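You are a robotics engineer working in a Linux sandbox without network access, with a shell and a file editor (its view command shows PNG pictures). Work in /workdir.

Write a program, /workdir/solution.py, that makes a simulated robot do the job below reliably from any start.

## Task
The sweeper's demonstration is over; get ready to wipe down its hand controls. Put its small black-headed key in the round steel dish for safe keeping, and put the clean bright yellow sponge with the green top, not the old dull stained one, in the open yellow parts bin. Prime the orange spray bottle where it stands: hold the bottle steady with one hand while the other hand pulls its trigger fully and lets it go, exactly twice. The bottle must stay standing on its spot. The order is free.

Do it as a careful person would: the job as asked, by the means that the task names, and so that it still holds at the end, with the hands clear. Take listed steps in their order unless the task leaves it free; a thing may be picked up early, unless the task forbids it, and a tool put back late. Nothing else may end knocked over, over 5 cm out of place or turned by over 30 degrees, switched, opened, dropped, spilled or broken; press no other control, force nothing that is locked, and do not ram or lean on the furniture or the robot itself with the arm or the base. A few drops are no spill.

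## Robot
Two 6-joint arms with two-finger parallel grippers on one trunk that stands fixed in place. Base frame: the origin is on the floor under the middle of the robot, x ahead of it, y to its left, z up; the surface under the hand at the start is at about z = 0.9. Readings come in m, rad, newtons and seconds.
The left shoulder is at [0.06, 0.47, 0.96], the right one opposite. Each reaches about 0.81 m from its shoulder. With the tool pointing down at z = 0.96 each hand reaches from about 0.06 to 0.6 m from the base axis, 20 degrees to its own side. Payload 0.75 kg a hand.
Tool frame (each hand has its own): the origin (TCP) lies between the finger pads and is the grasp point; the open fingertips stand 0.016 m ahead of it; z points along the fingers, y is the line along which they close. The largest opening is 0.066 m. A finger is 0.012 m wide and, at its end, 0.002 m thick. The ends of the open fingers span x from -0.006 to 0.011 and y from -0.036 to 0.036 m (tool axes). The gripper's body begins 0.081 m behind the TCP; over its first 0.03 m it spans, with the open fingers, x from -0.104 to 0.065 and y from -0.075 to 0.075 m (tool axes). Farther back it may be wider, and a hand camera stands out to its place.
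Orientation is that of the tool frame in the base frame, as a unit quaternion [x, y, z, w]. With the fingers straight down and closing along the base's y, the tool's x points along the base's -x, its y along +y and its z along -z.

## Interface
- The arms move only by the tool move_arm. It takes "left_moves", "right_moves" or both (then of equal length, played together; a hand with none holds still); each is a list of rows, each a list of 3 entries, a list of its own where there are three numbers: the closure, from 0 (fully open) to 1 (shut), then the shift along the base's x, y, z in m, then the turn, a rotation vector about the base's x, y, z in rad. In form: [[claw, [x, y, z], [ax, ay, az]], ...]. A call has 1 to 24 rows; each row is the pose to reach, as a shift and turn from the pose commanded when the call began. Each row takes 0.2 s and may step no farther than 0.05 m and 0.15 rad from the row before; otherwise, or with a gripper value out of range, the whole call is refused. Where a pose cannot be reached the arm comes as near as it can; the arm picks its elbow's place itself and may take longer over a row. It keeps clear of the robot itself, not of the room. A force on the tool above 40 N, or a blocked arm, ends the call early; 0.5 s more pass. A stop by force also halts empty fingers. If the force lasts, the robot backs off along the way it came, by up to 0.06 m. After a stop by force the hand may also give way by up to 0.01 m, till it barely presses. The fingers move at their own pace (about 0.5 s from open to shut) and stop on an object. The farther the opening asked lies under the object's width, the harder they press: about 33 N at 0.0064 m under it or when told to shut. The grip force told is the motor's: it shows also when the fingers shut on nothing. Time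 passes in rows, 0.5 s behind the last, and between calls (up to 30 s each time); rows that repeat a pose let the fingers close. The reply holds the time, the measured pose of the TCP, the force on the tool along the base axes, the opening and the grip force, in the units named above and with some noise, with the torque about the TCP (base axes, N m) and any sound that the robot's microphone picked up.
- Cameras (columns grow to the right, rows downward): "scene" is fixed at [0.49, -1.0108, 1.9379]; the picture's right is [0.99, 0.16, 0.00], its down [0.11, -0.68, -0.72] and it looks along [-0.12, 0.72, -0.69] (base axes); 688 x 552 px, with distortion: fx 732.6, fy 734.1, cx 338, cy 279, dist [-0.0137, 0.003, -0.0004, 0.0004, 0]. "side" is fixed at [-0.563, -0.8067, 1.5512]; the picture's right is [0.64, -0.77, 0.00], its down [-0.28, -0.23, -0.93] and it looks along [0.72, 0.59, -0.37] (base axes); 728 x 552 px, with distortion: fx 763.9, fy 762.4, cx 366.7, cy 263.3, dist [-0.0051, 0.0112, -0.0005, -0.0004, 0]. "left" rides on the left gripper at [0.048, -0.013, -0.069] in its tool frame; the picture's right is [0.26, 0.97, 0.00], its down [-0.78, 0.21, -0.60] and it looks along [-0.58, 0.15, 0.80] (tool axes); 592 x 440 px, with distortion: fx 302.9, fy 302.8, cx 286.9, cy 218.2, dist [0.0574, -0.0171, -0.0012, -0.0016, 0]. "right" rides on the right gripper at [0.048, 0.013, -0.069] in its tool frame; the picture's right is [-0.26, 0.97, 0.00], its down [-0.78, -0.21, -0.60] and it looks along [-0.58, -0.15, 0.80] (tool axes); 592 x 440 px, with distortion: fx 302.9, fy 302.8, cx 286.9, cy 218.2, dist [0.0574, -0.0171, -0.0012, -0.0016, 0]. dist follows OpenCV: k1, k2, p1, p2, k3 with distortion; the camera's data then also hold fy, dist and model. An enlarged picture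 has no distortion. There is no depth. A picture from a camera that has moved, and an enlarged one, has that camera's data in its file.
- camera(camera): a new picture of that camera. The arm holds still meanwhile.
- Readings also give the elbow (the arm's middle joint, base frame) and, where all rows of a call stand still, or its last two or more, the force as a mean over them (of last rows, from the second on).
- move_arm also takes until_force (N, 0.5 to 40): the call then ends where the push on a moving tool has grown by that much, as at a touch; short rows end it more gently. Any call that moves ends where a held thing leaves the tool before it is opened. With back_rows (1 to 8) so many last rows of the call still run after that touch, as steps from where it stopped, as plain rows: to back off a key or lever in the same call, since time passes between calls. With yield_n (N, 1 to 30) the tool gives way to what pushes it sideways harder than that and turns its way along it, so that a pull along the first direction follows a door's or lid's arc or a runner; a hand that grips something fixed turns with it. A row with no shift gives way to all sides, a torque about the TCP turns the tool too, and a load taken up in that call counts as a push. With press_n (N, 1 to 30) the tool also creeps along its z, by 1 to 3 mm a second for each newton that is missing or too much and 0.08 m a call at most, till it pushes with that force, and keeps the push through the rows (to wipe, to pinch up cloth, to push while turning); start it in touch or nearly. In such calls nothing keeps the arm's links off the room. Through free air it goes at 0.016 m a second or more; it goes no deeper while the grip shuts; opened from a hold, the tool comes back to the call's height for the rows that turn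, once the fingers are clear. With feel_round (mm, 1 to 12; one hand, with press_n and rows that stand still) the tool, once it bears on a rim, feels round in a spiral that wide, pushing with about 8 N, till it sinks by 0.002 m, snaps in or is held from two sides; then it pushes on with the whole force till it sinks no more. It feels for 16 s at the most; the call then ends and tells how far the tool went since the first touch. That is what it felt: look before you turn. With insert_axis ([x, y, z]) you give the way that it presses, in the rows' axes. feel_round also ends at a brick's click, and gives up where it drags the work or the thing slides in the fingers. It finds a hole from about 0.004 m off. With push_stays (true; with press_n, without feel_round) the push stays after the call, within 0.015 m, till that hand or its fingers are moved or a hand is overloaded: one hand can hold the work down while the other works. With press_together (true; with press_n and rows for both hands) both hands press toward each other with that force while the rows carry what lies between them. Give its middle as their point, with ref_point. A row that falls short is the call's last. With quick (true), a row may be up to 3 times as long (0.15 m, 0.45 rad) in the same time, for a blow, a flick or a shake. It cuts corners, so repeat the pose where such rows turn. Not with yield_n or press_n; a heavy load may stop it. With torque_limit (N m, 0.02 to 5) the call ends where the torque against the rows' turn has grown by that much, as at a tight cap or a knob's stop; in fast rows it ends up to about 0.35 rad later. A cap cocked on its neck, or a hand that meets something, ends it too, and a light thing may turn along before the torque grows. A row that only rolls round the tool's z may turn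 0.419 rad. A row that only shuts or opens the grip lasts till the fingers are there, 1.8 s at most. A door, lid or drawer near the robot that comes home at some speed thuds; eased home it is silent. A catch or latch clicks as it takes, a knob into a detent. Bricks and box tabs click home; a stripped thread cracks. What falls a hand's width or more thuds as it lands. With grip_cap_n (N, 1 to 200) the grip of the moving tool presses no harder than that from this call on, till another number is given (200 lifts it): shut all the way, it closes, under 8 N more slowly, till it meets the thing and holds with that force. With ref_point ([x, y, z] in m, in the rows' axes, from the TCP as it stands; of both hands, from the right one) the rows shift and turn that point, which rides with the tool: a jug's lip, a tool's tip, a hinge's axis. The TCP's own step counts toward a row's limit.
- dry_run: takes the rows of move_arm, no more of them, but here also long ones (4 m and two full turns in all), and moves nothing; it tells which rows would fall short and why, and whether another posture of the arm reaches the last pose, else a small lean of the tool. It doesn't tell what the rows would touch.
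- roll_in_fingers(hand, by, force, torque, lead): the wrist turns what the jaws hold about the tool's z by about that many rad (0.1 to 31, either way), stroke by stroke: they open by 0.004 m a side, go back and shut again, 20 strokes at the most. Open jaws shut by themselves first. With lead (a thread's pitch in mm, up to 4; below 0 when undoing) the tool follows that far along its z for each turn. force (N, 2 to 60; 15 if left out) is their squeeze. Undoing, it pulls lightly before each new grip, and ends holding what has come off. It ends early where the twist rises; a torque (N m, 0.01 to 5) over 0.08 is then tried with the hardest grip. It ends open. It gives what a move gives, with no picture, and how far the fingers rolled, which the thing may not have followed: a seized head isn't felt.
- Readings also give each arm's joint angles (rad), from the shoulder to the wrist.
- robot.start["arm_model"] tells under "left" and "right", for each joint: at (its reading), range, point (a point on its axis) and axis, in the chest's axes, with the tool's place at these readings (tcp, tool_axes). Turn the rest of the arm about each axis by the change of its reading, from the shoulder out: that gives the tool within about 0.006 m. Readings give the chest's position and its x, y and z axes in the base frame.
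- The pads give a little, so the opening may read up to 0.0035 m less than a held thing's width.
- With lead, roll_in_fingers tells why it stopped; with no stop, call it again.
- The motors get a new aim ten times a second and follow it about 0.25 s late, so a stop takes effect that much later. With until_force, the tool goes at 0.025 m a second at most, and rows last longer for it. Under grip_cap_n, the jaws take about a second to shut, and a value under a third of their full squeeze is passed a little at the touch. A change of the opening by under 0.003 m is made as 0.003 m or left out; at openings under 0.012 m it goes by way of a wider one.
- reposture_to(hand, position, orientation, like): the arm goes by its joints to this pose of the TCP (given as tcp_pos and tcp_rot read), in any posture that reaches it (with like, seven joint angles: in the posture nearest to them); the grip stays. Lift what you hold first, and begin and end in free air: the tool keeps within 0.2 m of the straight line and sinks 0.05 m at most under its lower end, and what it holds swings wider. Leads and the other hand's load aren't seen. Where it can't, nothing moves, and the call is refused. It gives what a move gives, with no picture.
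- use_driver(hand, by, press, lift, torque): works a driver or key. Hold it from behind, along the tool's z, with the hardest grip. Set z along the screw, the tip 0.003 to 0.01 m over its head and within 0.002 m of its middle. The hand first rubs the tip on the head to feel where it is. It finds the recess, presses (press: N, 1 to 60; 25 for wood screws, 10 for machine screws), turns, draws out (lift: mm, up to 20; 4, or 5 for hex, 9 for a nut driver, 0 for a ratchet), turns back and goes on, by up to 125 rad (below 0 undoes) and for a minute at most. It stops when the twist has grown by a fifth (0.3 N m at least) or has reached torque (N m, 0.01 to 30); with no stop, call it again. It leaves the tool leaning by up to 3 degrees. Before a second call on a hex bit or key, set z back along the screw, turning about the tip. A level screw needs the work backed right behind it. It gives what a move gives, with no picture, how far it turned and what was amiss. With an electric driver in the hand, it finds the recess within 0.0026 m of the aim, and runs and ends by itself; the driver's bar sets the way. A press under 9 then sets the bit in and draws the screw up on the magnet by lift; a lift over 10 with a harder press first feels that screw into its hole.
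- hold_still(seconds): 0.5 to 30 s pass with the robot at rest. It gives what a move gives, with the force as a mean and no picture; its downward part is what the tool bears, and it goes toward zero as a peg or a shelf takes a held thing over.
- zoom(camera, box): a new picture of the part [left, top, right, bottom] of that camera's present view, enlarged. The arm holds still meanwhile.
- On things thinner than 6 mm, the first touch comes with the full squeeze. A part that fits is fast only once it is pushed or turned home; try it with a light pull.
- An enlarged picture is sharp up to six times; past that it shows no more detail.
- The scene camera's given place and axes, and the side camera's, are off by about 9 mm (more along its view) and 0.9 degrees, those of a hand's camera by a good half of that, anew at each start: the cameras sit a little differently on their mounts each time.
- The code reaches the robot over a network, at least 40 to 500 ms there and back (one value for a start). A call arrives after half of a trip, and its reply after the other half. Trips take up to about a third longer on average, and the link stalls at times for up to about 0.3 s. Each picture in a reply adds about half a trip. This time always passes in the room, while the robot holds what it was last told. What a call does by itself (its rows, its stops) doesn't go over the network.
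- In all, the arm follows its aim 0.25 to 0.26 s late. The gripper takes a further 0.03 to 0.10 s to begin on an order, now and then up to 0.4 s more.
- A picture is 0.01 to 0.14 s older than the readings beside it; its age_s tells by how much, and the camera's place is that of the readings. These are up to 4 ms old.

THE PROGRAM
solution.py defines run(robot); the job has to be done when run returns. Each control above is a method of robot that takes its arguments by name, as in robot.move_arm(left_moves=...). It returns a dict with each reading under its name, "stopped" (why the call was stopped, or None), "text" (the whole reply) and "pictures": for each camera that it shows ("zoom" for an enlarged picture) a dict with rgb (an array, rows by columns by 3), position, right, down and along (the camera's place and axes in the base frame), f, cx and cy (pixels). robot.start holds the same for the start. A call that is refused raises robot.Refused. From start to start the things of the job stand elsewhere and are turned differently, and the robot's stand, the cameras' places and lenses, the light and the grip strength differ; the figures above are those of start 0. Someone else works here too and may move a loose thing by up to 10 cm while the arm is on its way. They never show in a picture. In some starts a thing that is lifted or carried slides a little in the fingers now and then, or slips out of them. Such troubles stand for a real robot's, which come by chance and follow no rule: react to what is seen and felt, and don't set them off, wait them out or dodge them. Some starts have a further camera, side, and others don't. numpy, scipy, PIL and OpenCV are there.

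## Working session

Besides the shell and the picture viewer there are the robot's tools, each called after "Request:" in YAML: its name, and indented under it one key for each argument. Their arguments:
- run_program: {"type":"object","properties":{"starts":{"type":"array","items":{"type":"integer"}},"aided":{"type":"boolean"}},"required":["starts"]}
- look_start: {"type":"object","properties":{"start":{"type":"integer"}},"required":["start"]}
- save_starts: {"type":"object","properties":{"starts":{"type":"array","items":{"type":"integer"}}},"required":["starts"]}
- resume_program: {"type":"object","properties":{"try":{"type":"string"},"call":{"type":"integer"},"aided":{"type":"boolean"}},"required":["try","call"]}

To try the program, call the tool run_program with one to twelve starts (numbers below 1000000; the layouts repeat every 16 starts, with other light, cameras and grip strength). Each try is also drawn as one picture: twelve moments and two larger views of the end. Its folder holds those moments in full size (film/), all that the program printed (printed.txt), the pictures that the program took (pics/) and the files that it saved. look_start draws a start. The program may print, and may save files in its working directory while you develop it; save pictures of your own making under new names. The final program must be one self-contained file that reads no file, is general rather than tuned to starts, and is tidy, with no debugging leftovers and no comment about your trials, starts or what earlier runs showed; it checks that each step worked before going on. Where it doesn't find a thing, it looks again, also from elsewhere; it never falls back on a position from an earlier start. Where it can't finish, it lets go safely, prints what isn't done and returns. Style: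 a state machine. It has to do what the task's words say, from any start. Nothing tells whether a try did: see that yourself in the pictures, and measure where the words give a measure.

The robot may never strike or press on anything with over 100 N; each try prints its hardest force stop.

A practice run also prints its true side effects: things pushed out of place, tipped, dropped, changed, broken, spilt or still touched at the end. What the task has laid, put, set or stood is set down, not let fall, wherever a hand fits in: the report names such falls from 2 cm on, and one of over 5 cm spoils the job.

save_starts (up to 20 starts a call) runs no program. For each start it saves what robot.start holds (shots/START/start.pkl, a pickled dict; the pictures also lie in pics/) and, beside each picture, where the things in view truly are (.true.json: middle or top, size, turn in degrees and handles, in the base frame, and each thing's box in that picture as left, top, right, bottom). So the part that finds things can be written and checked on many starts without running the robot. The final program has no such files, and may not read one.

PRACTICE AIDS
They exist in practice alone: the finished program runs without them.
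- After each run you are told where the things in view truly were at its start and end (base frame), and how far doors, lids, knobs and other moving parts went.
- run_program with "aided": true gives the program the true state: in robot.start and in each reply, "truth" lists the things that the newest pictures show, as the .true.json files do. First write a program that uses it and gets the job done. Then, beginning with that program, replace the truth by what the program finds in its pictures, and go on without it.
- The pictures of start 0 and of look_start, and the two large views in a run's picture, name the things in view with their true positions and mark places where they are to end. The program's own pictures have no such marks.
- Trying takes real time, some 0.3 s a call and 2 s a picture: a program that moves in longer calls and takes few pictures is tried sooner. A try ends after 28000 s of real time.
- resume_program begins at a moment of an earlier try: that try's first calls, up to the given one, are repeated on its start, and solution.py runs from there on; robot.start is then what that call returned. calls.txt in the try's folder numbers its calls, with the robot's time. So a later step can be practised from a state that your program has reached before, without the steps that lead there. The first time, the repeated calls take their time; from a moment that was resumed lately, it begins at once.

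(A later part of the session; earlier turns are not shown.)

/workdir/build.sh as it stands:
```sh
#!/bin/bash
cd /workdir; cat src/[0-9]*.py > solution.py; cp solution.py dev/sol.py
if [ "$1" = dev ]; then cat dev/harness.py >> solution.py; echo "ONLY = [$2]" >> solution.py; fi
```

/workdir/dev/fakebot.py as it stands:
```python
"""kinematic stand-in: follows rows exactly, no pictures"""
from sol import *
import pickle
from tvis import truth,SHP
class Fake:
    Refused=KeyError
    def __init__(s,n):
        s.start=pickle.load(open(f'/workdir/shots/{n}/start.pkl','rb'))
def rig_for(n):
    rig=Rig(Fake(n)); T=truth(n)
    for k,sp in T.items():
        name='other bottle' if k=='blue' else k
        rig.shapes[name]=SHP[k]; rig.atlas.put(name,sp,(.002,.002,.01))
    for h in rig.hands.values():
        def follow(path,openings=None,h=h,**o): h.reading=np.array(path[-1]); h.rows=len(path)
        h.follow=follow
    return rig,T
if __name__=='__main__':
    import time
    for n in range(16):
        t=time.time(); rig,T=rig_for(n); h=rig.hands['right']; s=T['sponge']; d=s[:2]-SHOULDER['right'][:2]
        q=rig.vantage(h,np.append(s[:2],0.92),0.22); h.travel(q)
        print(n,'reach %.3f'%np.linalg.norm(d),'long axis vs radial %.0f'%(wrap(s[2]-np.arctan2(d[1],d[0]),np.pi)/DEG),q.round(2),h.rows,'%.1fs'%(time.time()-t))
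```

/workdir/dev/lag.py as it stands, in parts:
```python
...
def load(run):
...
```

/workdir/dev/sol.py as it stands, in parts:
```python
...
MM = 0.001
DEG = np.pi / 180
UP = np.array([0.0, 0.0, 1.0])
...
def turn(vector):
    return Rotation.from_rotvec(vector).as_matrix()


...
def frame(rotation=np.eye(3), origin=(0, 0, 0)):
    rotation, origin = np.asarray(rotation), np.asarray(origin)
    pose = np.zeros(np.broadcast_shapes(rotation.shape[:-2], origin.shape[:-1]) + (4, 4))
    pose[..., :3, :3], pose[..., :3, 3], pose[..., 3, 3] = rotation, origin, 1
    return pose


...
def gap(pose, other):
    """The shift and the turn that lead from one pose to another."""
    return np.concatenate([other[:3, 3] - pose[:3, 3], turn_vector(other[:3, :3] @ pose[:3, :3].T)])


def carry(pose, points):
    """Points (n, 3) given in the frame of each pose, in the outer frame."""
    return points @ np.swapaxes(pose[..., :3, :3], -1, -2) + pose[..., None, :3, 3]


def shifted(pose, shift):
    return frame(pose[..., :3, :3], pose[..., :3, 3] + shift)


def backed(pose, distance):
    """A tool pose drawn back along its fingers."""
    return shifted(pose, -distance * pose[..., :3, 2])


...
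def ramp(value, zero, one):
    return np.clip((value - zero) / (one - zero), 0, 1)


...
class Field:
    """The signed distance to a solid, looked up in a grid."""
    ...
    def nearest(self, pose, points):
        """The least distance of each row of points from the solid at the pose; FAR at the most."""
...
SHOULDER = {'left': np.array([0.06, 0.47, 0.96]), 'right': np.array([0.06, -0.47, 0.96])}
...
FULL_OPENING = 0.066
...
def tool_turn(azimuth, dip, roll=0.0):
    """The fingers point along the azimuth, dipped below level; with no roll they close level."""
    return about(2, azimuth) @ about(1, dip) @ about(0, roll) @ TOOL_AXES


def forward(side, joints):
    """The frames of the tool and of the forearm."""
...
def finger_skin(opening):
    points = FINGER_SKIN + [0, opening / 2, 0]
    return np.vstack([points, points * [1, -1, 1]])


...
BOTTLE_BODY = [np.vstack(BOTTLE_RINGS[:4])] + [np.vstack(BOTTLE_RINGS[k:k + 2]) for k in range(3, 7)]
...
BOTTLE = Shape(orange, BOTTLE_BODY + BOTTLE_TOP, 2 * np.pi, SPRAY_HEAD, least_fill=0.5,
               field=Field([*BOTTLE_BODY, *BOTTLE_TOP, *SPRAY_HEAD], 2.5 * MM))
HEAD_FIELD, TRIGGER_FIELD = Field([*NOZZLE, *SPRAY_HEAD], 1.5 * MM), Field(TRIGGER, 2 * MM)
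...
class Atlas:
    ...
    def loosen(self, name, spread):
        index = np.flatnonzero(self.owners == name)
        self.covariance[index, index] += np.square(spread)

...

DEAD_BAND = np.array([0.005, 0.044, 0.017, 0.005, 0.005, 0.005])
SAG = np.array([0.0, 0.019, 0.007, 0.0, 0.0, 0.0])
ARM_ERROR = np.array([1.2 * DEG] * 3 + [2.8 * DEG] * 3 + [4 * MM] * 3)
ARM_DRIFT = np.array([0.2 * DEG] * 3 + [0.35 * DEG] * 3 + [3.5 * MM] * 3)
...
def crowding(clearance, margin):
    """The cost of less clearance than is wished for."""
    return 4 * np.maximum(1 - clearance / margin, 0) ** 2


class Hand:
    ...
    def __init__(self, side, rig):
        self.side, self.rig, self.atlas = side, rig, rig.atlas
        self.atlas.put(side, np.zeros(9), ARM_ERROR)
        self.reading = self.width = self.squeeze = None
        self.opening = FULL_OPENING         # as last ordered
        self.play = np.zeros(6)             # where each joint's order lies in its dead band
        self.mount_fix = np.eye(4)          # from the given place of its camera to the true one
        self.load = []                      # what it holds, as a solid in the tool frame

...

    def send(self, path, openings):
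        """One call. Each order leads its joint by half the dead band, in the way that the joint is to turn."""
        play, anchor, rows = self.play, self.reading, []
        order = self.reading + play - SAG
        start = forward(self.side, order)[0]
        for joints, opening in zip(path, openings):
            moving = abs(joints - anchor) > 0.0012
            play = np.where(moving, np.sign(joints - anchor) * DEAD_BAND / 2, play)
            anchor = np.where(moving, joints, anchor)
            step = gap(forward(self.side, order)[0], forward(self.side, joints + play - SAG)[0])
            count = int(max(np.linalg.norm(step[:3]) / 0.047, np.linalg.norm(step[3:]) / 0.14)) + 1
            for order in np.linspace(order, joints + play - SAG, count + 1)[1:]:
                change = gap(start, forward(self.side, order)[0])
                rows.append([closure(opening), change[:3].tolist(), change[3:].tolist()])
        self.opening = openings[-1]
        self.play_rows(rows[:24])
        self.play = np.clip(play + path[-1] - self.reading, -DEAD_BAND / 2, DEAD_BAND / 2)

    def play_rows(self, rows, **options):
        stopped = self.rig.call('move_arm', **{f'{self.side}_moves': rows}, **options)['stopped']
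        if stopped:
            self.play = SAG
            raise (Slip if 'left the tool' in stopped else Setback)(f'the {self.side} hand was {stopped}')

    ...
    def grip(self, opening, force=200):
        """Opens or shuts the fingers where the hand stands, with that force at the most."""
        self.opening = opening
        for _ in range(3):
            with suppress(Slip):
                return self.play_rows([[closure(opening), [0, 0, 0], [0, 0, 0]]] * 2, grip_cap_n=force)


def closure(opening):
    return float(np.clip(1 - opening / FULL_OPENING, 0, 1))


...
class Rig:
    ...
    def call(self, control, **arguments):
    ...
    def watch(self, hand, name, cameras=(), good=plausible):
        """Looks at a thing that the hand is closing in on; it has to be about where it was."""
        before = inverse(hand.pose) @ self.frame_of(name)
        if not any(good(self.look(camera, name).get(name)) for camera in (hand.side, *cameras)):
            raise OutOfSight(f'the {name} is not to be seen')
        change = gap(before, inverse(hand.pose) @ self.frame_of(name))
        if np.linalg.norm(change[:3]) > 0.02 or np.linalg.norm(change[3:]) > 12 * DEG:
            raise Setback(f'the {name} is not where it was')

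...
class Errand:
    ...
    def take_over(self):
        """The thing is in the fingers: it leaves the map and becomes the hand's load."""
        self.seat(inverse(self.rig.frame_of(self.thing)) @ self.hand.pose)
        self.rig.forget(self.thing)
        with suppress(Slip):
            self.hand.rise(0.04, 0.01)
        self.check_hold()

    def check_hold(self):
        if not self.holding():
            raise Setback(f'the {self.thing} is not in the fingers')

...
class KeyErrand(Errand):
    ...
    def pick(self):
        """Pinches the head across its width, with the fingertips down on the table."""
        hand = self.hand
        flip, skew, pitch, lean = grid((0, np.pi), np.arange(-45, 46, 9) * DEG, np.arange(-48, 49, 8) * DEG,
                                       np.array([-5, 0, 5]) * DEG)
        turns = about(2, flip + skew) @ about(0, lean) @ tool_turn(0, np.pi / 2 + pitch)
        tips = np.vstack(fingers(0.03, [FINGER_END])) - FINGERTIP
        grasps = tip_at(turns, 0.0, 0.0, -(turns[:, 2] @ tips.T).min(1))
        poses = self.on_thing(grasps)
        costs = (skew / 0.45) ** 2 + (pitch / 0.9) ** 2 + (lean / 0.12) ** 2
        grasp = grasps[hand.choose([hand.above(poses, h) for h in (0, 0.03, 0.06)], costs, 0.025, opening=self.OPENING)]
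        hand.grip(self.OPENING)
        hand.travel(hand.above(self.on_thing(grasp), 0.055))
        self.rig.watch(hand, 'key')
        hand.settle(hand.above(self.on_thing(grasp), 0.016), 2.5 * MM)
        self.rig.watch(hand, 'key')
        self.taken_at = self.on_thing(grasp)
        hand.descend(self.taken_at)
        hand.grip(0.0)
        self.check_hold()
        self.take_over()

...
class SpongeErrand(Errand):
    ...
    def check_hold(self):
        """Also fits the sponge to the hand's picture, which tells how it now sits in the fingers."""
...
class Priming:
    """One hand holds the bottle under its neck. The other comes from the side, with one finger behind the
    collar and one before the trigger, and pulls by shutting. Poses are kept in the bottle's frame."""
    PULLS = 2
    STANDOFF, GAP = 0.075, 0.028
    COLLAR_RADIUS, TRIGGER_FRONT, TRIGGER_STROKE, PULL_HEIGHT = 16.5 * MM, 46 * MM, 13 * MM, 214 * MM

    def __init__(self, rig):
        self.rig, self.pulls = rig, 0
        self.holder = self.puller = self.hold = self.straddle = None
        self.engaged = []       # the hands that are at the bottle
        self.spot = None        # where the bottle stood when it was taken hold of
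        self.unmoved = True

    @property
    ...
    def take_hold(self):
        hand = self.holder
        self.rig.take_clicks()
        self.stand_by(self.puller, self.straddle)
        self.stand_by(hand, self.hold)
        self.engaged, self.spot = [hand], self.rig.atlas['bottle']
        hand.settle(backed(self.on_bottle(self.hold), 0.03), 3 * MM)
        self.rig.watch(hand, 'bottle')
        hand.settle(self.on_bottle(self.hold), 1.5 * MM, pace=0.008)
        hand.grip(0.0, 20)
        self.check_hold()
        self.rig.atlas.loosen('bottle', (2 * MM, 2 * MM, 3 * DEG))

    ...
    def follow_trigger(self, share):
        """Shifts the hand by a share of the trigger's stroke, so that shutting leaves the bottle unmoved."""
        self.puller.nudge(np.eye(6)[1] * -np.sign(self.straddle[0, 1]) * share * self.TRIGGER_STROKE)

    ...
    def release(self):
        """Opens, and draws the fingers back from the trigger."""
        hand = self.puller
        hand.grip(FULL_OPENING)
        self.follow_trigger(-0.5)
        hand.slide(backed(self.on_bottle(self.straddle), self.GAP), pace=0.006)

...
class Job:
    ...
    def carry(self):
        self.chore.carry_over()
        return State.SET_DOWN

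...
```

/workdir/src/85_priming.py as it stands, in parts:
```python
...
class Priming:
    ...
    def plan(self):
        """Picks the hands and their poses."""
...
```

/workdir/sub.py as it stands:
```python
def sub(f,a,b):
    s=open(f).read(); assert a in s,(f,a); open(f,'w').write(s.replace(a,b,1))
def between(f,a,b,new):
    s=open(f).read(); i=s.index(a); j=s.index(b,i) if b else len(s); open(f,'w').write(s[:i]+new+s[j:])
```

View /workdir/pics/a.png

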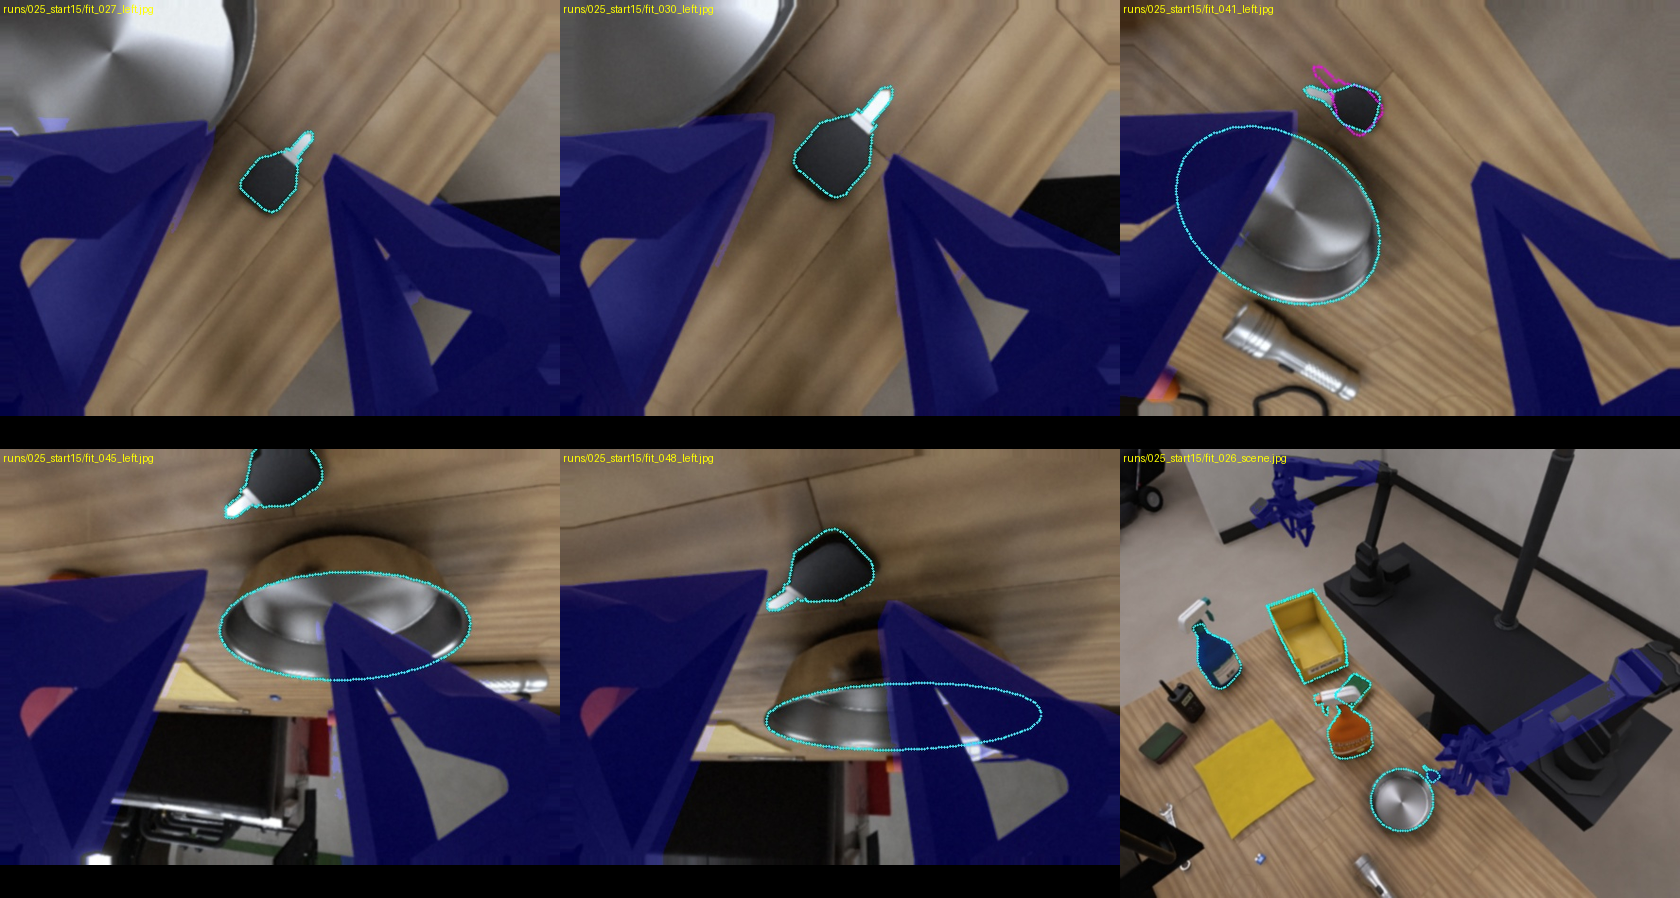

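```bash
cd /workdir && python - <<'EOF'
from sub import *
f='src/60_hand.py'
sub(f,'''DEAD_BAND = np.array([0.005, 0.044, 0.017, 0.005, 0.005, 0.005])
SAG = np.array([0.0, 0.019, 0.007, 0.0, 0.0, 0.0])
''','''SAG = np.array([0.0, 0.5, 0.1, 0.0, 0.0, 0.0])      # in dead bands
''')
sub(f,'''        self.play = np.zeros(6)             # where each joint's order lies in its dead band
''','''        self.play = np.zeros(6)             # where each joint's order lies in its dead band, from -0.5 to 0.5
''')
between(f,'    def send(self, path, openings):','    def play_rows(','''    def dead_band(self, joints):
        """How far each joint's order may change before the joint follows; the shoulder's grows with its load."""
        weight_at = backed(forward(self.side, joints)[0], 0.12)[:3, 3] - SHOULDER[self.side]
        return np.array([0.005, 0.083 * np.linalg.norm(weight_at[:2]), 0.017, 0.005, 0.005, 0.005])

    def order_for(self, joints, play):
        return joints + (play - SAG) * self.dead_band(joints)

    def send(self, path, openings):
        """One call. Each order leads its joint by half the dead band, in the way that the joint is to turn."""
        play, anchor, driven, rows = self.play, self.reading, np.zeros(6, bool), []
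        order = self.order_for(self.reading, play)
        start = forward(self.side, order)[0]
        for joints, opening in zip(path, openings):
            moving = abs(joints - anchor) > 0.0012
            play = np.where(moving, np.sign(joints - anchor) / 2, play)
            anchor, driven, goal = np.where(moving, joints, anchor), driven | moving, self.order_for(joints, play)
            step = gap(forward(self.side, order)[0], forward(self.side, goal)[0])
            count = int(max(np.linalg.norm(step[:3]) / 0.047, np.linalg.norm(step[3:]) / 0.14)) + 1
            for order in np.linspace(order, goal, count + 1)[1:]:
                change = gap(start, forward(self.side, order)[0])
                rows.append([closure(opening), change[:3].tolist(), change[3:].tolist()])
        self.opening = openings[-1]
        self.play_rows(rows[:24])
        creep = (self.reading - path[-1]) / self.dead_band(self.reading)
        self.play = np.where(driven, play, np.clip(play - creep, -0.5, 0.5))

''')
f='src/70_rig.py'
sub(f,"np.linalg.norm(change[:3]) > 0.02 or","np.linalg.norm(change[:3]) > 0.03 or")
f='src/80_errands.py'
sub(f,'''        hand.grip(0.0)
        self.check_hold()
        self.take_over()''','''        for force in (7, 200):
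            hand.grip(0.0, force)
        self.check_hold()
        self.take_over()''')
f='src/85_priming.py'
sub(f,'''        self.follow_trigger(-0.5)
''','''        self.rig.atlas.loosen('bottle', self.SHIFT)
        self.follow_trigger(-0.5)
''')
sub(f,'''self.rig.atlas.loosen('bottle', (2 * MM, 2 * MM, 3 * DEG))''','''self.rig.atlas.loosen('bottle', self.SHIFT)''')
sub(f,'''    STANDOFF, GAP = 0.075, 0.028
''','''    STANDOFF, GAP = 0.075, 0.028
    SHIFT = (2 * MM, 2 * MM, 4 * DEG)       # how far a grip may move the bottle
''')
EOF
grep -n "def between" -A6 sub.py; ./build.sh; python - <<'EOF'
import sys; sys.path.insert(0,'/workdir/dev')
from sol import *
body=Field(BOTTLE_BODY,1.5*MM)
for h in (138,150,162,174,184):
    out=[]
    for az in (0,10,20,30,50,70,90):
        p=backed(frame(tool_turn(az*DEG,0.0),h*MM*UP),4*MM)
        st=np.array([shifted(backed(p,b),-s*UP) for b in (0,0.02) for s in (0,0.006)])
        out.append(body.nearest(np.eye(4),carry(st,finger_skin(FULL_OPENING))).min()*1000)
    print(h,np.round(out))
EOF
```

```text
3:def between(f,a,b,new):
4-    s=open(f).read(); i=s.index(a); j=s.index(b,i) if b else len(s); open(f,'w').write(s[:i]+new+s[j:])
138 [ 9.  6.  4.  2. -6. -8. -9.]
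150 [10.  8.  6.  4. -2. -3. -3.]
162 [12. 10.  8.  7.  4.  4.  3.]
174 [14. 13. 11. 11.  9.  9.  8.]
184 [16. 15. 14. 15. 14. 13. 13.]
```

```bash
cd /workdir && python - <<'EOF'
from sub import *
f='src/85_priming.py'
between(f,"        ovalness = ramp(height, 0.18, 0.14)","    def plan(self):",'''        askew = ramp(height, 0.18, 0.14) * np.sin(azimuth) ** 2
        by_body = BOTTLE.field.nearest(np.eye(4), carry(shifted(poses, -5 * MM * UP), finger_skin(FULL_OPENING)))
        by_trigger = TRIGGER_FIELD.nearest(np.eye(4), carry(poses, finger_skin(0.034)))
        costs = 4 * askew + (dip / 0.7) ** 2 + crowding(by_body, 0.014) + crowding(by_trigger, 0.015)
        return poses, np.where(by_body > 3 * MM, costs, np.inf)

''')
EOF
./build.sh; cat dev/tplan.py | head -60; python dev/tplan.py $(seq 0 15) 2>&1 | cut -c1-220
```

```text
"""plans everything on true maps with a kinematic stand-in"""
import sys,time,traceback
from fakebot import *
import sol
def dry(n,T2=None):
    rig,T=rig_for(n); out=[]
    if T2:
        for k,sp in T2.items(): rig.atlas.put(k,sp,(.002,.002,.01))
    rig.watch=lambda *a: None; rig.glance=lambda: None; rig.vouched={'bin','dish'}; rig.picture=lambda *a: None; SpongeErrand.check_hold=lambda s:True; SpongeErrand.clings=lambda s:False
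    def grip(self,o,force=200): self.opening=o; self.width=max(o,self.obj); self.squeeze=20 if o<self.obj else 0
    Hand.grip=grip
    R=Hand.ranked
    def ranked(self,stages,costs,margin,count=1,**c):
        f=R(self,stages,costs,margin,count,**c)
        if f and count==1 and len(stages)>1:
            q=self.joints_for(np.array(stages)[:,f[0][1]]); out.append('%.1f/%.1f c%.0f e%.2f'%(f[0][0],costs[f[0][1]],self.clearance(q,**c).min()*1000,q[:,2].min()))
        return f
    Hand.ranked=ranked; t=time.time()
    for E,side,w in ((KeyErrand,'left',.025),(SpongeErrand,"right",.026)):
        e=E(rig); h=e.hand=rig.hands[side]; h.obj=w
        try:
            for nm in (e.container,e.thing):
                sh=rig.shapes[nm]; rig.face(h,np.append(rig.atlas[nm][:2],TABLE_Z+sh.middle),0.14+0.9*sh.extent)
            e.pick(); e.carry_over(); h.obj=0; h.check=1; e.check_hold=lambda:None; e.set_down(); e.let_go()
        except Setback as s: out.append(str(s))
        h.load=[]; h.reading=REST.copy(); out.append('|')
    p=Priming(rig)
    try:
        p.plan(); az=lambda P:np.arctan2(P[1,2],P[0,2])/DEG; dip=lambda P:-np.arcsin(P[2,2])/DEG
        ap=ARM_FIELDS[0].nearest(p.hold,carry(p.straddle,np.vstack([HAND_SKIN,finger_skin(.066)])))
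        out.append('pull %s az %.0f dip %.0f cam %s; hold az %.0f dip %.0f z %.0f cam %s apart %.0f'%(p.puller.side[0],az(p.straddle),dip(p.straddle),'du'[int(p.straddle[2,0]>0)],az(p.hold),dip(p.hold),p.hold[2,3]*1000,'du'[int(p.hold[2,0]>0)],ap*1000))
        p.holder.obj=.037; p.puller.obj=.05; p.take_hold(); p.reach_trigger(); out.append('e%.2f %.2f w%.2f %.2f'%(p.puller.joints[2],p.holder.joints[2],p.puller.joints[4],p.holder.joints[4])); p.pull(); p.release(); p.let_go()
        for h in rig.hands.values(): h.follow(h.route(REST))
    except Setback as s: out.append(str(s))
    Hand.ranked=R
    print(n,*out,'%.1fs'%(time.time()-t))
if __name__=='__main__':
    for n in map(int,sys.argv[1:]): dry(n)
0 0.0/0.0 c42 e1.39 0.1/0.0 c29 e1.85 | 0.8/0.5 c18 e2.03 1.7/1.3 c19 e1.96 | pull r az -96 dip 6 cam d; hold az 180 dip -0 z 138 cam d apart 23 e1.12 1.30 w0.52 0.61 4.1s
1 0.2/0.1 c33 e1.91 0.2/0.0 c18 e1.81 | 1.2/0.8 c17 e1.35 2.0/1.5 c16 e1.58 | pull r az -90 dip 6 cam d; hold az 180 dip -0 z 138 cam d apart 24 e1.37 2.10 w0.37 1.04 6.7s
2 0.2/0.1 c27 e1.63 0.1/0.0 c21 e1.92 | 0.4/0.3 c23 e1.88 1.6/0.6 c13 e1.87 | pull l az -102 dip 12 cam d; hold az -10 dip -0 z 150 cam d apart 23 e1.38 1.05 w1.05 1.02 4.5s
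3 0.1/0.0 c28 e1.10 0.1/0.0 c21 e1.47 | 2.1/2.0 c20 e1.02 2.5/2.3 c21 e1.26 | pull l az -102 dip 6 cam d; hold az 0 dip 10 z 139 cam u apart 29 e1.11 1.22 w0.86 0.50 5.2s
4 0.1/0.0 c45 e1.07 0.1/0.0 c25 e1.39 | 0.8/0.4 c17 e1.33 2.2/1.8 c19 e1.64 | pull r az 90 dip 6 cam d; hold az -20 dip -0 z 162 cam u apart 18 e0.82 0.92 w1.27 0.77 6.8s
5 0.1/0.0 c24 e1.29 0.1/0.0 c21 e1.27 | 0.5/0.4 c21 e1.88 2.4/1.9 c19 e0.89 | pull r az 102 dip 24 cam d; hold az -10 dip -0 z 162 cam u apart 22 e0.87 1.49 w0.50 0.83 6.1s
6 3.6/2.6 c13 e1.27 0.3/0.1 c18 e0.98 | 0.4/0.3 c21 e1.80 1.6/0.7 c13 e1.54 | pull r az -96 dip 6 cam d; hold az 180 dip -0 z 138 cam d apart 23 e1.37 1.52 w0.71 1.10 5.4s
7 0.1/0.0 c25 e1.56 0.1/0.0 c29 e1.31 | 0.4/0.3 c23 e1.52 1.7/0.8 c13 e1.27 | pull l az 102 dip 18 cam d; hold az -170 dip -0 z 150 cam d apart 23 e1.45 0.91 w0.62 0.63 4.7s
8 0.1/0.0 c27 e0.97 0.1/0.0 c25 e1.18 | 0.3/0.3 c23 e1.27 1.6/0.7 c13 e1.09 | pull l az 96 dip 6 cam d; hold az 180 dip -0 z 138 cam d apart 22 e1.08 1.20 w0.75 0.75 4.4s
9 0.1/0.0 c30 e1.74 0.1/0.0 c28 e1.89 | 0.5/0.4 c21 e1.40 2.2/1.9 c19 e1.52 | pull r az 102 dip 6 cam d; hold az 0 dip 10 z 139 cam u apart 29 e1.72 1.99 w0.51 0.81 7.0s
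10 0.2/0.0 c22 e1.76 0.1/0.0 c22 e1.43 | 0.5/0.4 c23 e0.94 2.2/0.5 c9 e1.57 | pull l az -102 dip 6 cam d; hold az 30 dip -0 z 162 cam u apart 20 e1.31 0.59 w1.51 0.57 5.6s
11 0.2/0.1 c25 e1.37 0.2/0.0 c18 e1.35 | 1.6/0.2 c15 e0.73 1.6/1.0 c17 e0.92 | pull r az -90 dip -6 cam u; hold az 120 dip -10 z 173 cam d apart 16 e0.54 1.02 w0.46 1.79 2.8s
12 0.1/0.0 c46 e1.34 0.2/0.0 c28 e0.93 | 1.3/0.4 c18 e0.67 2.2/1.9 c19 e1.30 | pull l az 90 dip 12 cam d; hold az 180 dip 10 z 139 cam d apart 16 e0.92 0.89 w0.44 0.59 6.6s
13 0.1/0.0 c50 e1.39 0.1/0.0 c28 e1.33 | 0.4/0.3 c23 e1.39 1.6/0.7 c13 e1.82 | pull r az -96 dip 6 cam d; hold az 180 dip -0 z 138 cam d apart 23 e0.93 0.78 w0.85 0.84 4.1s
14 0.1/0.0 c26 e1.27 0.1/0.1 c25 e1.01 | 1.5/0.8 c20 e0.71 3.2/2.3 c13 e1.11 | pull l az 114 dip -6 cam d; hold az -70 dip -0 z 174 cam d apart 18 e0.89 0.83 w1.38 0.72 8.0s
15 2.9/1.2 c9 e1.66 0.3/0.0 c17 e1.22 | 1.5/1.1 c20 e0.80 3.0/2.1 c13 e1.48 | pull r az 102 dip 6 cam d; hold az 0 dip 10 z 139 cam u apart 29 e0.85 1.69 w0.72 0.52 7.1s
```

```bash
cd /workdir && ./build.sh dev
```

```text
(no output)
```

Request:
run_program:
  starts: [0,1,2,3,27,31]

```text
start 0: the program ran to its end; ended at 237 s after 185 calls; force stops 0; side effects: none; picture: runs/026_start0/film.png
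truly, at the start (base frame, m): sweeper key middle [0.37, 0.099, 0.903], turned -180.0 degrees; steel parts dish middle [0.366, 0.245, 0.921], turned 78.0 degrees; sponge middle [0.35, -0.114, 0.916]; parts bin middle [0.404, -0.361, 0.962], turned 154.0 degrees; degreaser spray middle [0.574, 0.002, 1.035], turned -62.0 degrees; degreaser spray trigger middle [0.557, 0.035, 1.125], turned to -0.0 degrees (shut 0.0, open 20.0); glass cleaner spray trigger middle [0.586, -0.533, 1.125], turned to -0.0 degrees (shut 0.0, open 20.0); glass cleaner spray middle [0.62, -0.52, 1.035], turned 20.0 degrees; measuring jug middle [0.64, 0.52, 0.972], turned -80.0 degrees
truly, at the end (base frame, m): sweeper key middle [0.367, 0.243, 0.917], turned -161.0 degrees; steel parts dish middle [0.366, 0.245, 0.921], turned 78.0 degrees; sponge middle [0.416, -0.347, 0.92]; parts bin middle [0.404, -0.361, 0.962], turned 154.0 degrees; degreaser spray middle [0.575, 0.002, 1.035], turned -62.0 degrees; degreaser spray trigger middle [0.558, 0.034, 1.125], turned to -0.0 degrees (shut 0.0, open 20.0); glass cleaner spray trigger middle [0.586, -0.533, 1.125], turned to -0.0 degrees (shut 0.0, open 20.0); glass cleaner spray middle [0.62, -0.52, 1.035], turned 20.0 degrees; measuring jug middle [0.64, 0.52, 0.972], turned -80.0 degrees
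truly, parts that move: degreaser spray trigger turns from 0 (shut) to 20 (open) degrees: -0 at the start, -0 to 20 on the way, -0 at the end; glass cleaner spray trigger turns from 0 (shut) to 20 (open) degrees: -0 at the start, -0 to -0 on the way, -0 at the end
The job is done.
max force 24 heard [(145, 'click'), (162, 'click')]

start 1: the program ran to its end; ended at 298 s after 199 calls; force stops 0; side effects: none; picture: runs/026_start1/film.png
truly, at the start (base frame, m): sweeper key middle [0.37, 0.199, 0.903], turned -180.0 degrees; steel parts dish middle [0.463, 0.348, 0.921], turned -165.0 degrees; sponge middle [0.515, -0.085, 0.916]; parts bin middle [0.413, -0.301, 0.962], turned -3.0 degrees; degreaser spray middle [0.408, 0.11, 1.035], turned -16.0 degrees; degreaser spray trigger middle [0.372, 0.12, 1.125], turned to -0.0 degrees (shut 0.0, open 20.0); glass cleaner spray trigger middle [0.586, -0.433, 1.125], turned to -0.0 degrees (shut 0.0, open 20.0); glass cleaner spray middle [0.62, -0.42, 1.035], turned 20.0 degrees; measuring jug middle [0.64, 0.62, 0.972], turned -80.0 degrees; torch middle [0.63, 0.33, 0.922], turned -90.0 degrees
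truly, at the end (base frame, m): sweeper key middle [0.465, 0.346, 0.917], turned -167.0 degrees; steel parts dish middle [0.463, 0.348, 0.921], turned -164.0 degrees; sponge middle [0.409, -0.333, 0.92]; parts bin middle [0.413, -0.301, 0.962], turned -3.0 degrees; degreaser spray middle [0.408, 0.108, 1.035], turned -16.0 degrees; degreaser spray trigger middle [0.373, 0.118, 1.125], turned to -0.0 degrees (shut 0.0, open 20.0); glass cleaner spray trigger middle [0.586, -0.433, 1.125], turned to -0.0 degrees (shut 0.0, open 20.0); glass cleaner spray middle [0.62, -0.42, 1.035], turned 20.0 degrees
truly, parts that move: degreaser spray trigger turns from 0 (shut) to 20 (open) degrees: -0 at the start, -0 to 20 on the way, -0 at the end; glass cleaner spray trigger turns from 0 (shut) to 20 (open) degrees: -0 at the start, -0 to -0 on the way, -0 at the end
The job is done.
max force 24 heard [(161, 'click'), (175, 'click')]

start 2: the program ran to its end; ended at 207 s after 177 calls; force stops 0; side effects: none; picture: runs/026_start2/film.png
truly, at the start (base frame, m): sweeper key middle [0.37, 0.099, 0.903], turned -180.0 degrees; steel parts dish middle [0.434, 0.299, 0.921], turned 72.0 degrees; sponge middle [0.402, -0.116, 0.916]; parts bin middle [0.413, -0.347, 0.962], turned 70.0 degrees; degreaser spray middle [0.491, 0.054, 1.035], turned -77.0 degrees; degreaser spray trigger middle [0.483, 0.09, 1.125], turned to -0.0 degrees (shut 0.0, open 20.0); glass cleaner spray trigger middle [0.586, -0.533, 1.125], turned to -0.0 degrees (shut 0.0, open 20.0); glass cleaner spray middle [0.62, -0.52, 1.035], turned 20.0 degrees; measuring jug middle [0.64, 0.52, 0.972], turned -80.0 degrees
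truly, at the end (base frame, m): sweeper key middle [0.438, 0.301, 0.917], turned -133.0 degrees; steel parts dish middle [0.434, 0.299, 0.921], turned 72.0 degrees; sponge middle [0.426, -0.349, 0.92]; parts bin middle [0.413, -0.347, 0.962], turned 70.0 degrees; degreaser spray middle [0.492, 0.058, 1.035], turned -77.0 degrees; degreaser spray trigger middle [0.484, 0.093, 1.125], turned to -0.0 degrees (shut 0.0, open 20.0); glass cleaner spray trigger middle [0.586, -0.533, 1.125], turned to -0.0 degrees (shut 0.0, open 20.0); glass cleaner spray middle [0.62, -0.52, 1.035], turned 20.0 degrees; measuring jug middle [0.64, 0.52, 0.972], turned -80.0 degrees
truly, parts that move: degreaser spray trigger turns from 0 (shut) to 20 (open) degrees: -0 at the start, -0 to 20 on the way, -0 at the end; glass cleaner spray trigger turns from 0 (shut) to 20 (open) degrees: -0 at the start, -0 to -0 on the way, -0 at the end
The job is done.
max force 24 heard [(144, 'click'), (159, 'click')]

start 3: the program ran to its end; ended at 220 s after 195 calls; force stops 0; side effects: sponge was let fall 2 cm into its place; picture: runs/026_start3/film.png
truly, at the start (base frame, m): sweeper key middle [0.47, 0.099, 0.903], turned -180.0 degrees; steel parts dish middle [0.512, 0.304, 0.921], turned 32.0 degrees; sponge middle [0.588, -0.168, 0.916]; parts bin middle [0.508, -0.399, 0.962], turned -160.0 degrees; degreaser spray middle [0.553, 0.029, 1.035], turned -155.0 degrees; degreaser spray trigger middle [0.586, 0.045, 1.125], turned to -0.0 degrees (shut 0.0, open 20.0); glass cleaner spray trigger middle [0.686, -0.533, 1.125], turned to -0.0 degrees (shut 0.0, open 20.0)
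truly, at the end (base frame, m): sweeper key middle [0.516, 0.303, 0.917], turned -158.0 degrees; steel parts dish middle [0.512, 0.304, 0.921], turned 32.0 degrees; sponge middle [0.529, -0.423, 0.92]; parts bin middle [0.508, -0.399, 0.962], turned -160.0 degrees; degreaser spray middle [0.554, 0.03, 1.035], turned -154.0 degrees; degreaser spray trigger middle [0.587, 0.045, 1.125], turned to -0.0 degrees (shut 0.0, open 20.0); glass cleaner spray trigger middle [0.686, -0.533, 1.125], turned to -0.0 degrees (shut 0.0, open 20.0)
truly, parts that move: degreaser spray trigger turns from 0 (shut) to 20 (open) degrees: -0 at the start, -0 to 20 on the way, -0 at the end; glass cleaner spray trigger turns from 0 (shut) to 20 (open) degrees: -0 at the start, -0 to -0 on the way, -0 at the end
PICK: the key is not where it was
The job is done.
max force 25 heard [(158, 'click'), (175, 'click')]

start 27: the program ran to its end; ended at 303 s after 176 calls; force stops 0; side effects: none; picture: runs/026_start27/film.png
truly, at the start (base frame, m): sweeper key middle [0.52, 0.249, 0.903], turned -180.0 degrees; steel parts dish middle [0.557, 0.464, 0.921], turned -149.0 degrees; sponge middle [0.546, -0.036, 0.916]; parts bin middle [0.549, -0.237, 0.962], turned -12.0 degrees; degreaser spray middle [0.51, 0.157, 1.035], turned -54.0 degrees; degreaser spray trigger middle [0.488, 0.187, 1.125], turned to -0.0 degrees (shut 0.0, open 20.0); glass cleaner spray trigger middle [0.736, -0.383, 1.125], turned to -0.0 degrees (shut 0.0, open 20.0)
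truly, at the end (base frame, m): sweeper key middle [0.558, 0.462, 0.917], turned -163.0 degrees; steel parts dish middle [0.559, 0.464, 0.921], turned -149.0 degrees; sponge middle [0.553, -0.204, 0.92]; parts bin middle [0.549, -0.237, 0.962], turned -12.0 degrees; degreaser spray middle [0.512, 0.156, 1.035], turned -54.0 degrees; degreaser spray trigger middle [0.491, 0.186, 1.125], turned to -0.0 degrees (shut 0.0, open 20.0)
truly, parts that move: degreaser spray trigger turns from 0 (shut) to 20 (open) degrees: -0 at the start, -0 to 20 on the way, -0 at the end; glass cleaner spray trigger turns from 0 (shut) to 20 (open) degrees: -0 at the start, -0 to -0 on the way, -0 at the end
The job is done.
max force 32 heard [(142, 'click'), (156, 'click')]

start 31: the program ran to its end; ended at 264 s after 224 calls; force stops 0; side effects: none; picture: runs/026_start31/film.png
truly, at the start (base frame, m): sweeper key middle [0.42, 0.249, 0.903], turned -180.0 degrees; steel parts dish middle [0.526, 0.262, 0.921], turned 91.0 degrees; sponge middle [0.423, -0.066, 0.916]; parts bin middle [0.421, -0.291, 0.962], turned 170.0 degrees; degreaser spray middle [0.529, 0.064, 1.035], turned 156.0 degrees; degreaser spray trigger middle [0.563, 0.049, 1.125], turned to -0.0 degrees (shut 0.0, open 20.0); glass cleaner spray trigger middle [0.636, -0.383, 1.125], turned to -0.0 degrees (shut 0.0, open 20.0); glass cleaner spray middle [0.67, -0.37, 1.035], turned 20.0 degrees
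truly, at the end (base frame, m): sweeper key middle [0.452, 0.237, 0.903], turned -146.0 degrees; steel parts dish middle [0.531, 0.261, 0.921], turned 90.0 degrees; sponge middle [0.409, -0.326, 0.92]; parts bin middle [0.421, -0.291, 0.962], turned 170.0 degrees; degreaser spray middle [0.531, 0.063, 1.035], turned 156.0 degrees; degreaser spray trigger middle [0.564, 0.048, 1.125], turned to -0.0 degrees (shut 0.0, open 20.0); glass cleaner spray trigger middle [0.636, -0.383, 1.125], turned to -0.0 degrees (shut 0.0, open 20.0)
truly, parts that move: degreaser spray trigger turns from 0 (shut) to 20 (open) degrees: -0 at the start, -0 to 20 on the way, -0 at the end; glass cleaner spray trigger turns from 0 (shut) to 20 (open) degrees: -0 at the start, -0 to -0 on the way, -0 at the end
PICK: the key is not in the fingers
PICK: the key is not in the fingers
PICK: the left hand finds no room to work
PICK: the left hand finds no room to work
PICK: the left hand finds no room to work
PICK: the left hand finds no room to work
PICK: the left hand finds no room to work
Not done: the key is not in the dish
max force 32 heard [(187, 'click'), (201, 'click')]
```

```bash
cd /workdir && awk '/== PICK/{p=1} /no room/{n++} /== PICK/{k++; if(k==4)exit} p' runs/026_start31/trace.txt | grep -v "bottle\|dish\|  (\?bin\|camera scene\|sponge" | cut -c1-170; ls runs/026_start31/fit_0[2-6]*left.jpg
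```

```text
== PICK KeyErrand at call 22, 16 s
     plan left cost 3.02 own 1.48 clear [10. 10. 26.] q [-0.31  0.06  2.13 -0.67  0.65 -1.89] 0.8s
  #23 l 2 rows tcp [0.404 0.276 1.012] w 44.0 g 0 F 6 q [-0.43  0.07  1.66 -0.18  1.33 -0.93]  
  #24 l 15 rows tcp [0.418 0.272 0.972] w 44.0 g 0 F 15 q [-0.32 -0.08  2.12 -0.66  0.65 -1.91]  
  #26 camera left
     key 0.98 1.00 255 [-1.2 2.6 0.4|0.0 -0.0 0.0] at 0.422 0.273 -89 chi [0]
  #27 l 4 rows tcp [0.416 0.275 0.934] w 44.0 g 0 F 4 q [-0.32  0.    2.14 -0.68  0.63 -1.89]  
     settle miss (tool) [-0.3 -0.8  1. ]
  #28 camera left
     key 0.93 1.00 319 [0.0 -0.5 -0.4|0.0 0.0 -0.3] at 0.424 0.270 -90 chi [0]
  #29 l 5 rows tcp [0.419 0.275 0.918] w 44.0 g 0 F 12 q [-0.31  0.05  2.12 -0.69  0.64 -1.87]  
  #30 l 2 rows tcp [0.42  0.275 0.919] w 0.0 g 18 F 5 q [-0.31  0.06  2.12 -0.68  0.64 -1.87]  
  #31 l 2 rows tcp [0.42  0.275 0.919] w 0.0 g 19 F 5 q [-0.31  0.06  2.12 -0.68  0.64 -1.87]  
!! setback
== RECOVER KeyErrand at call 31, 31 s
  #32 l 2 rows tcp [0.42  0.275 0.919] w 65.8 g 0 F 2 q [-0.31  0.06  2.12 -0.68  0.65 -1.87]  
  #33 l 3 rows tcp [0.421 0.274 0.975] w 65.8 g 0 F 8 q [-0.31 -0.08  2.12 -0.69  0.65 -1.87]  
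== CHOOSE KeyErrand at call 33, 34 s
== FIND KeyErrand at call 33, 34 s
     plan left cost 0.28 own 0.20 clear [50.] q [-0.36  0.12  1.25 -0.18  1.47 -1.54] 0.0s
  #34 l 10 rows tcp [0.462 0.273 1.124] w 65.8 g 0 F 17 q [-0.36  0.11  1.26 -0.21  1.47 -1.53]  
     (key? 0.56 0.40 22 in sight 0.35)
  #36 camera left
     key 0.96 1.00 155 [6.5 -8.8 0.5|0.0 0.0 14.4] at 0.430 0.261 -75 chi [70, 0]
  #37 camera left
     inside False
     plan left cost 0.20 own 0.14 clear [50.] q [-0.44  0.12  1.61 -0.16  1.34 -0.94] 0.0s
  #38 l 7 rows tcp [0.412 0.262 1.01 ] w 65.8 g 0 F 18 q [-0.45  0.11  1.61 -0.17  1.33 -0.95]  
     key 0.86 0.40 28 [0.4 -0.2 0.0|-0.0 0.0 -0.2] at 0.430 0.261 -74 chi [0]
  #40 camera left
     key 0.97 1.00 223 [0.1 -0.6 -2.2|0.0 -0.0 0.5] at 0.430 0.260 -73 chi [0]
== PICK KeyErrand at call 40, 40 s
     plan left cost 3.38 own 1.48 clear [ 9.  9. 28.] q [-0.41  0.04  2.14 -0.47  0.48 -2.38] 0.8s
  #41 l 2 rows tcp [0.412 0.263 1.009] w 43.8 g 0 F 17 q [-0.45  0.11  1.62 -0.17  1.32 -0.94]  
  #42 l 9 rows tcp [0.42  0.248 0.987] w 43.8 g 0 F 16 q [-0.44  0.01  1.88 -0.32  0.9  -1.66]  
     key 0.67 0.92 45 [0.2 -0.2 0.0|-0.0 0.0 -0.6] at 0.430 0.260 -74 chi [0]
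  #44 l 9 rows tcp [0.426 0.263 0.975] w 43.8 g 0 F 16 q [-0.43 -0.1   2.14 -0.43  0.47 -2.42]  
     (key? 0.64 0.29 18 in sight 0.38)
  #46 camera left
     key 0.97 1.00 244 [-0.3 -0.2 0.8|0.0 0.1 -0.1] at 0.430 0.260 -74 chi [0]
  #47 l 4 rows tcp [0.424 0.264 0.935] w 43.8 g 0 F 5 q [-0.42 -0.01  2.15 -0.5   0.46 -2.35]  
     settle miss (tool) [-1.3  0.4  1.4]
  #48 camera left
     key 0.96 0.99 324 [0.4 -0.0 -0.1|0.0 0.0 -0.1] at 0.430 0.260 -74 chi [0]
  #49 l 5 rows tcp [0.424 0.264 0.917] w 43.8 g 0 F 12 q [-0.41  0.04  2.14 -0.48  0.47 -2.36]  
  #50 l 2 rows tcp [0.426 0.263 0.919] w 0.0 g 9 F 4 q [-0.42  0.04  2.14 -0.48  0.47 -2.37]  
  #51 l 2 rows tcp [0.426 0.263 0.918] w 0.0 g 9 F 4 q [-0.42  0.04  2.14 -0.48  0.47 -2.37]  
!! setback
== RECOVER KeyErrand at call 51, 56 s
  #52 l 2 rows tcp [0.426 0.263 0.919] w 65.9 g 0 F 3 q [-0.42  0.04  2.14 -0.48  0.47 -2.37]  
  #53 l 3 rows tcp [0.427 0.262 0.977] w 65.9 g 0 F 10 q [-0.41 -0.1   2.14 -0.49  0.48 -2.36]  
== CHOOSE KeyErrand at call 53, 60 s
== FIND KeyErrand at call 53, 60 s
     plan left cost 0.31 own 0.20 clear [50.] q [-0.51  0.18  1.18  0.04  1.44 -2.2 ] 0.0s
  #54 l 9 rows tcp [0.472 0.243 1.123] w 65.9 g 0 F 18 q [-0.51  0.16  1.19  0.02  1.43 -2.2 ]  
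     key 0.93 0.55 39 [14.7 -3.6 -0.0|0.0 0.0 2.7] at 0.445 0.256 -71 chi [14]
  #56 camera left
     (key? 0.34 0.86 52 in sight 1.00)
  #57 camera left
     inside False
     plan left cost 0.22 own 0.11 clear [50.] q [-0.56  0.1   1.63  0.01  1.24 -2.14] 0.0s
  #58 l 5 rows tcp [0.413 0.243 1.009] w 65.9 g 0 F 16 q [-0.57  0.09  1.64 -0.01  1.22 -2.13]  
     key 0.93 0.55 39 [13.1 -2.9 -0.0|0.0 0.0 2.7] at 0.445 0.257 -71 chi [11]
  #60 camera left
     key 0.85 1.00 208 [13.9 -1.9 -2.1|-0.0 -0.1 16.9] at 0.447 0.258 -56 chi [87, 0]
== PICK KeyErrand at call 60, 65 s
     plan none
!! setback
== RECOVER KeyErrand at call 60, 65 s
  #61 l 2 rows tcp [0.412 0.243 1.008] w 65.9 g 0 F 14 q [-0.57  0.09  1.65 -0.01  1.22 -2.13]  
== CHOOSE KeyErrand at call 61, 67 s
== FIND KeyErrand at call 61, 67 s
     plan left cost 0.24 own 0.14 clear [50.] q [-0.5   0.18  1.16  0.04  1.45 -2.2 ] 0.0s
  #62 l 5 rows tcp [0.476 0.24  1.129] w 65.9 g 0 F 19 q [-0.52  0.18  1.15  0.03  1.45 -2.18]  
     key 0.92 0.48 34 [-3.1 -0.7 0.0|-0.0 -0.0 -0.5] at 0.444 0.257 -56 chi [0]
  #64 camera left
     key 0.85 0.83 102 [-0.7 0.3 -0.1|0.0 -0.0 1.5] at 0.446 0.258 -54 chi [0]
  #65 camera left
     inside False
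     plan left cost 0.25 own 0.22 clear [50.] q [-0.52  0.24  1.43 -0.    1.47 -0.54] 0.0s
  #66 l 16 rows tcp [0.425 0.249 1.011] w 65.9 g 0 F 5 q [-0.53  0.23  1.43 -0.03  1.48 -0.53]  
     key 0.84 0.48 32 [-2.6 -0.8 0.0|-0.0 -0.0 -0.4] at 0.444 0.257 -55 chi [0]
  #68 camera left
     key 0.98 1.00 207 [0.6 -0.2 -3.7|0.1 0.1 0.1] at 0.447 0.257 -55 chi [0]
runs/026_start31/fit_022_left.jpg
runs/026_start31/fit_026_left.jpg
runs/026_start31/fit_028_left.jpg
runs/026_start31/fit_036_left.jpg
runs/026_start31/fit_040_left.jpg
runs/026_start31/fit_046_left.jpg
runs/026_start31/fit_048_left.jpg
runs/026_start31/fit_056_left.jpg
runs/026_start31/fit_060_left.jpg
runs/026_start31/fit_064_left.jpg
runs/026_start31/fit_068_left.jpg
```

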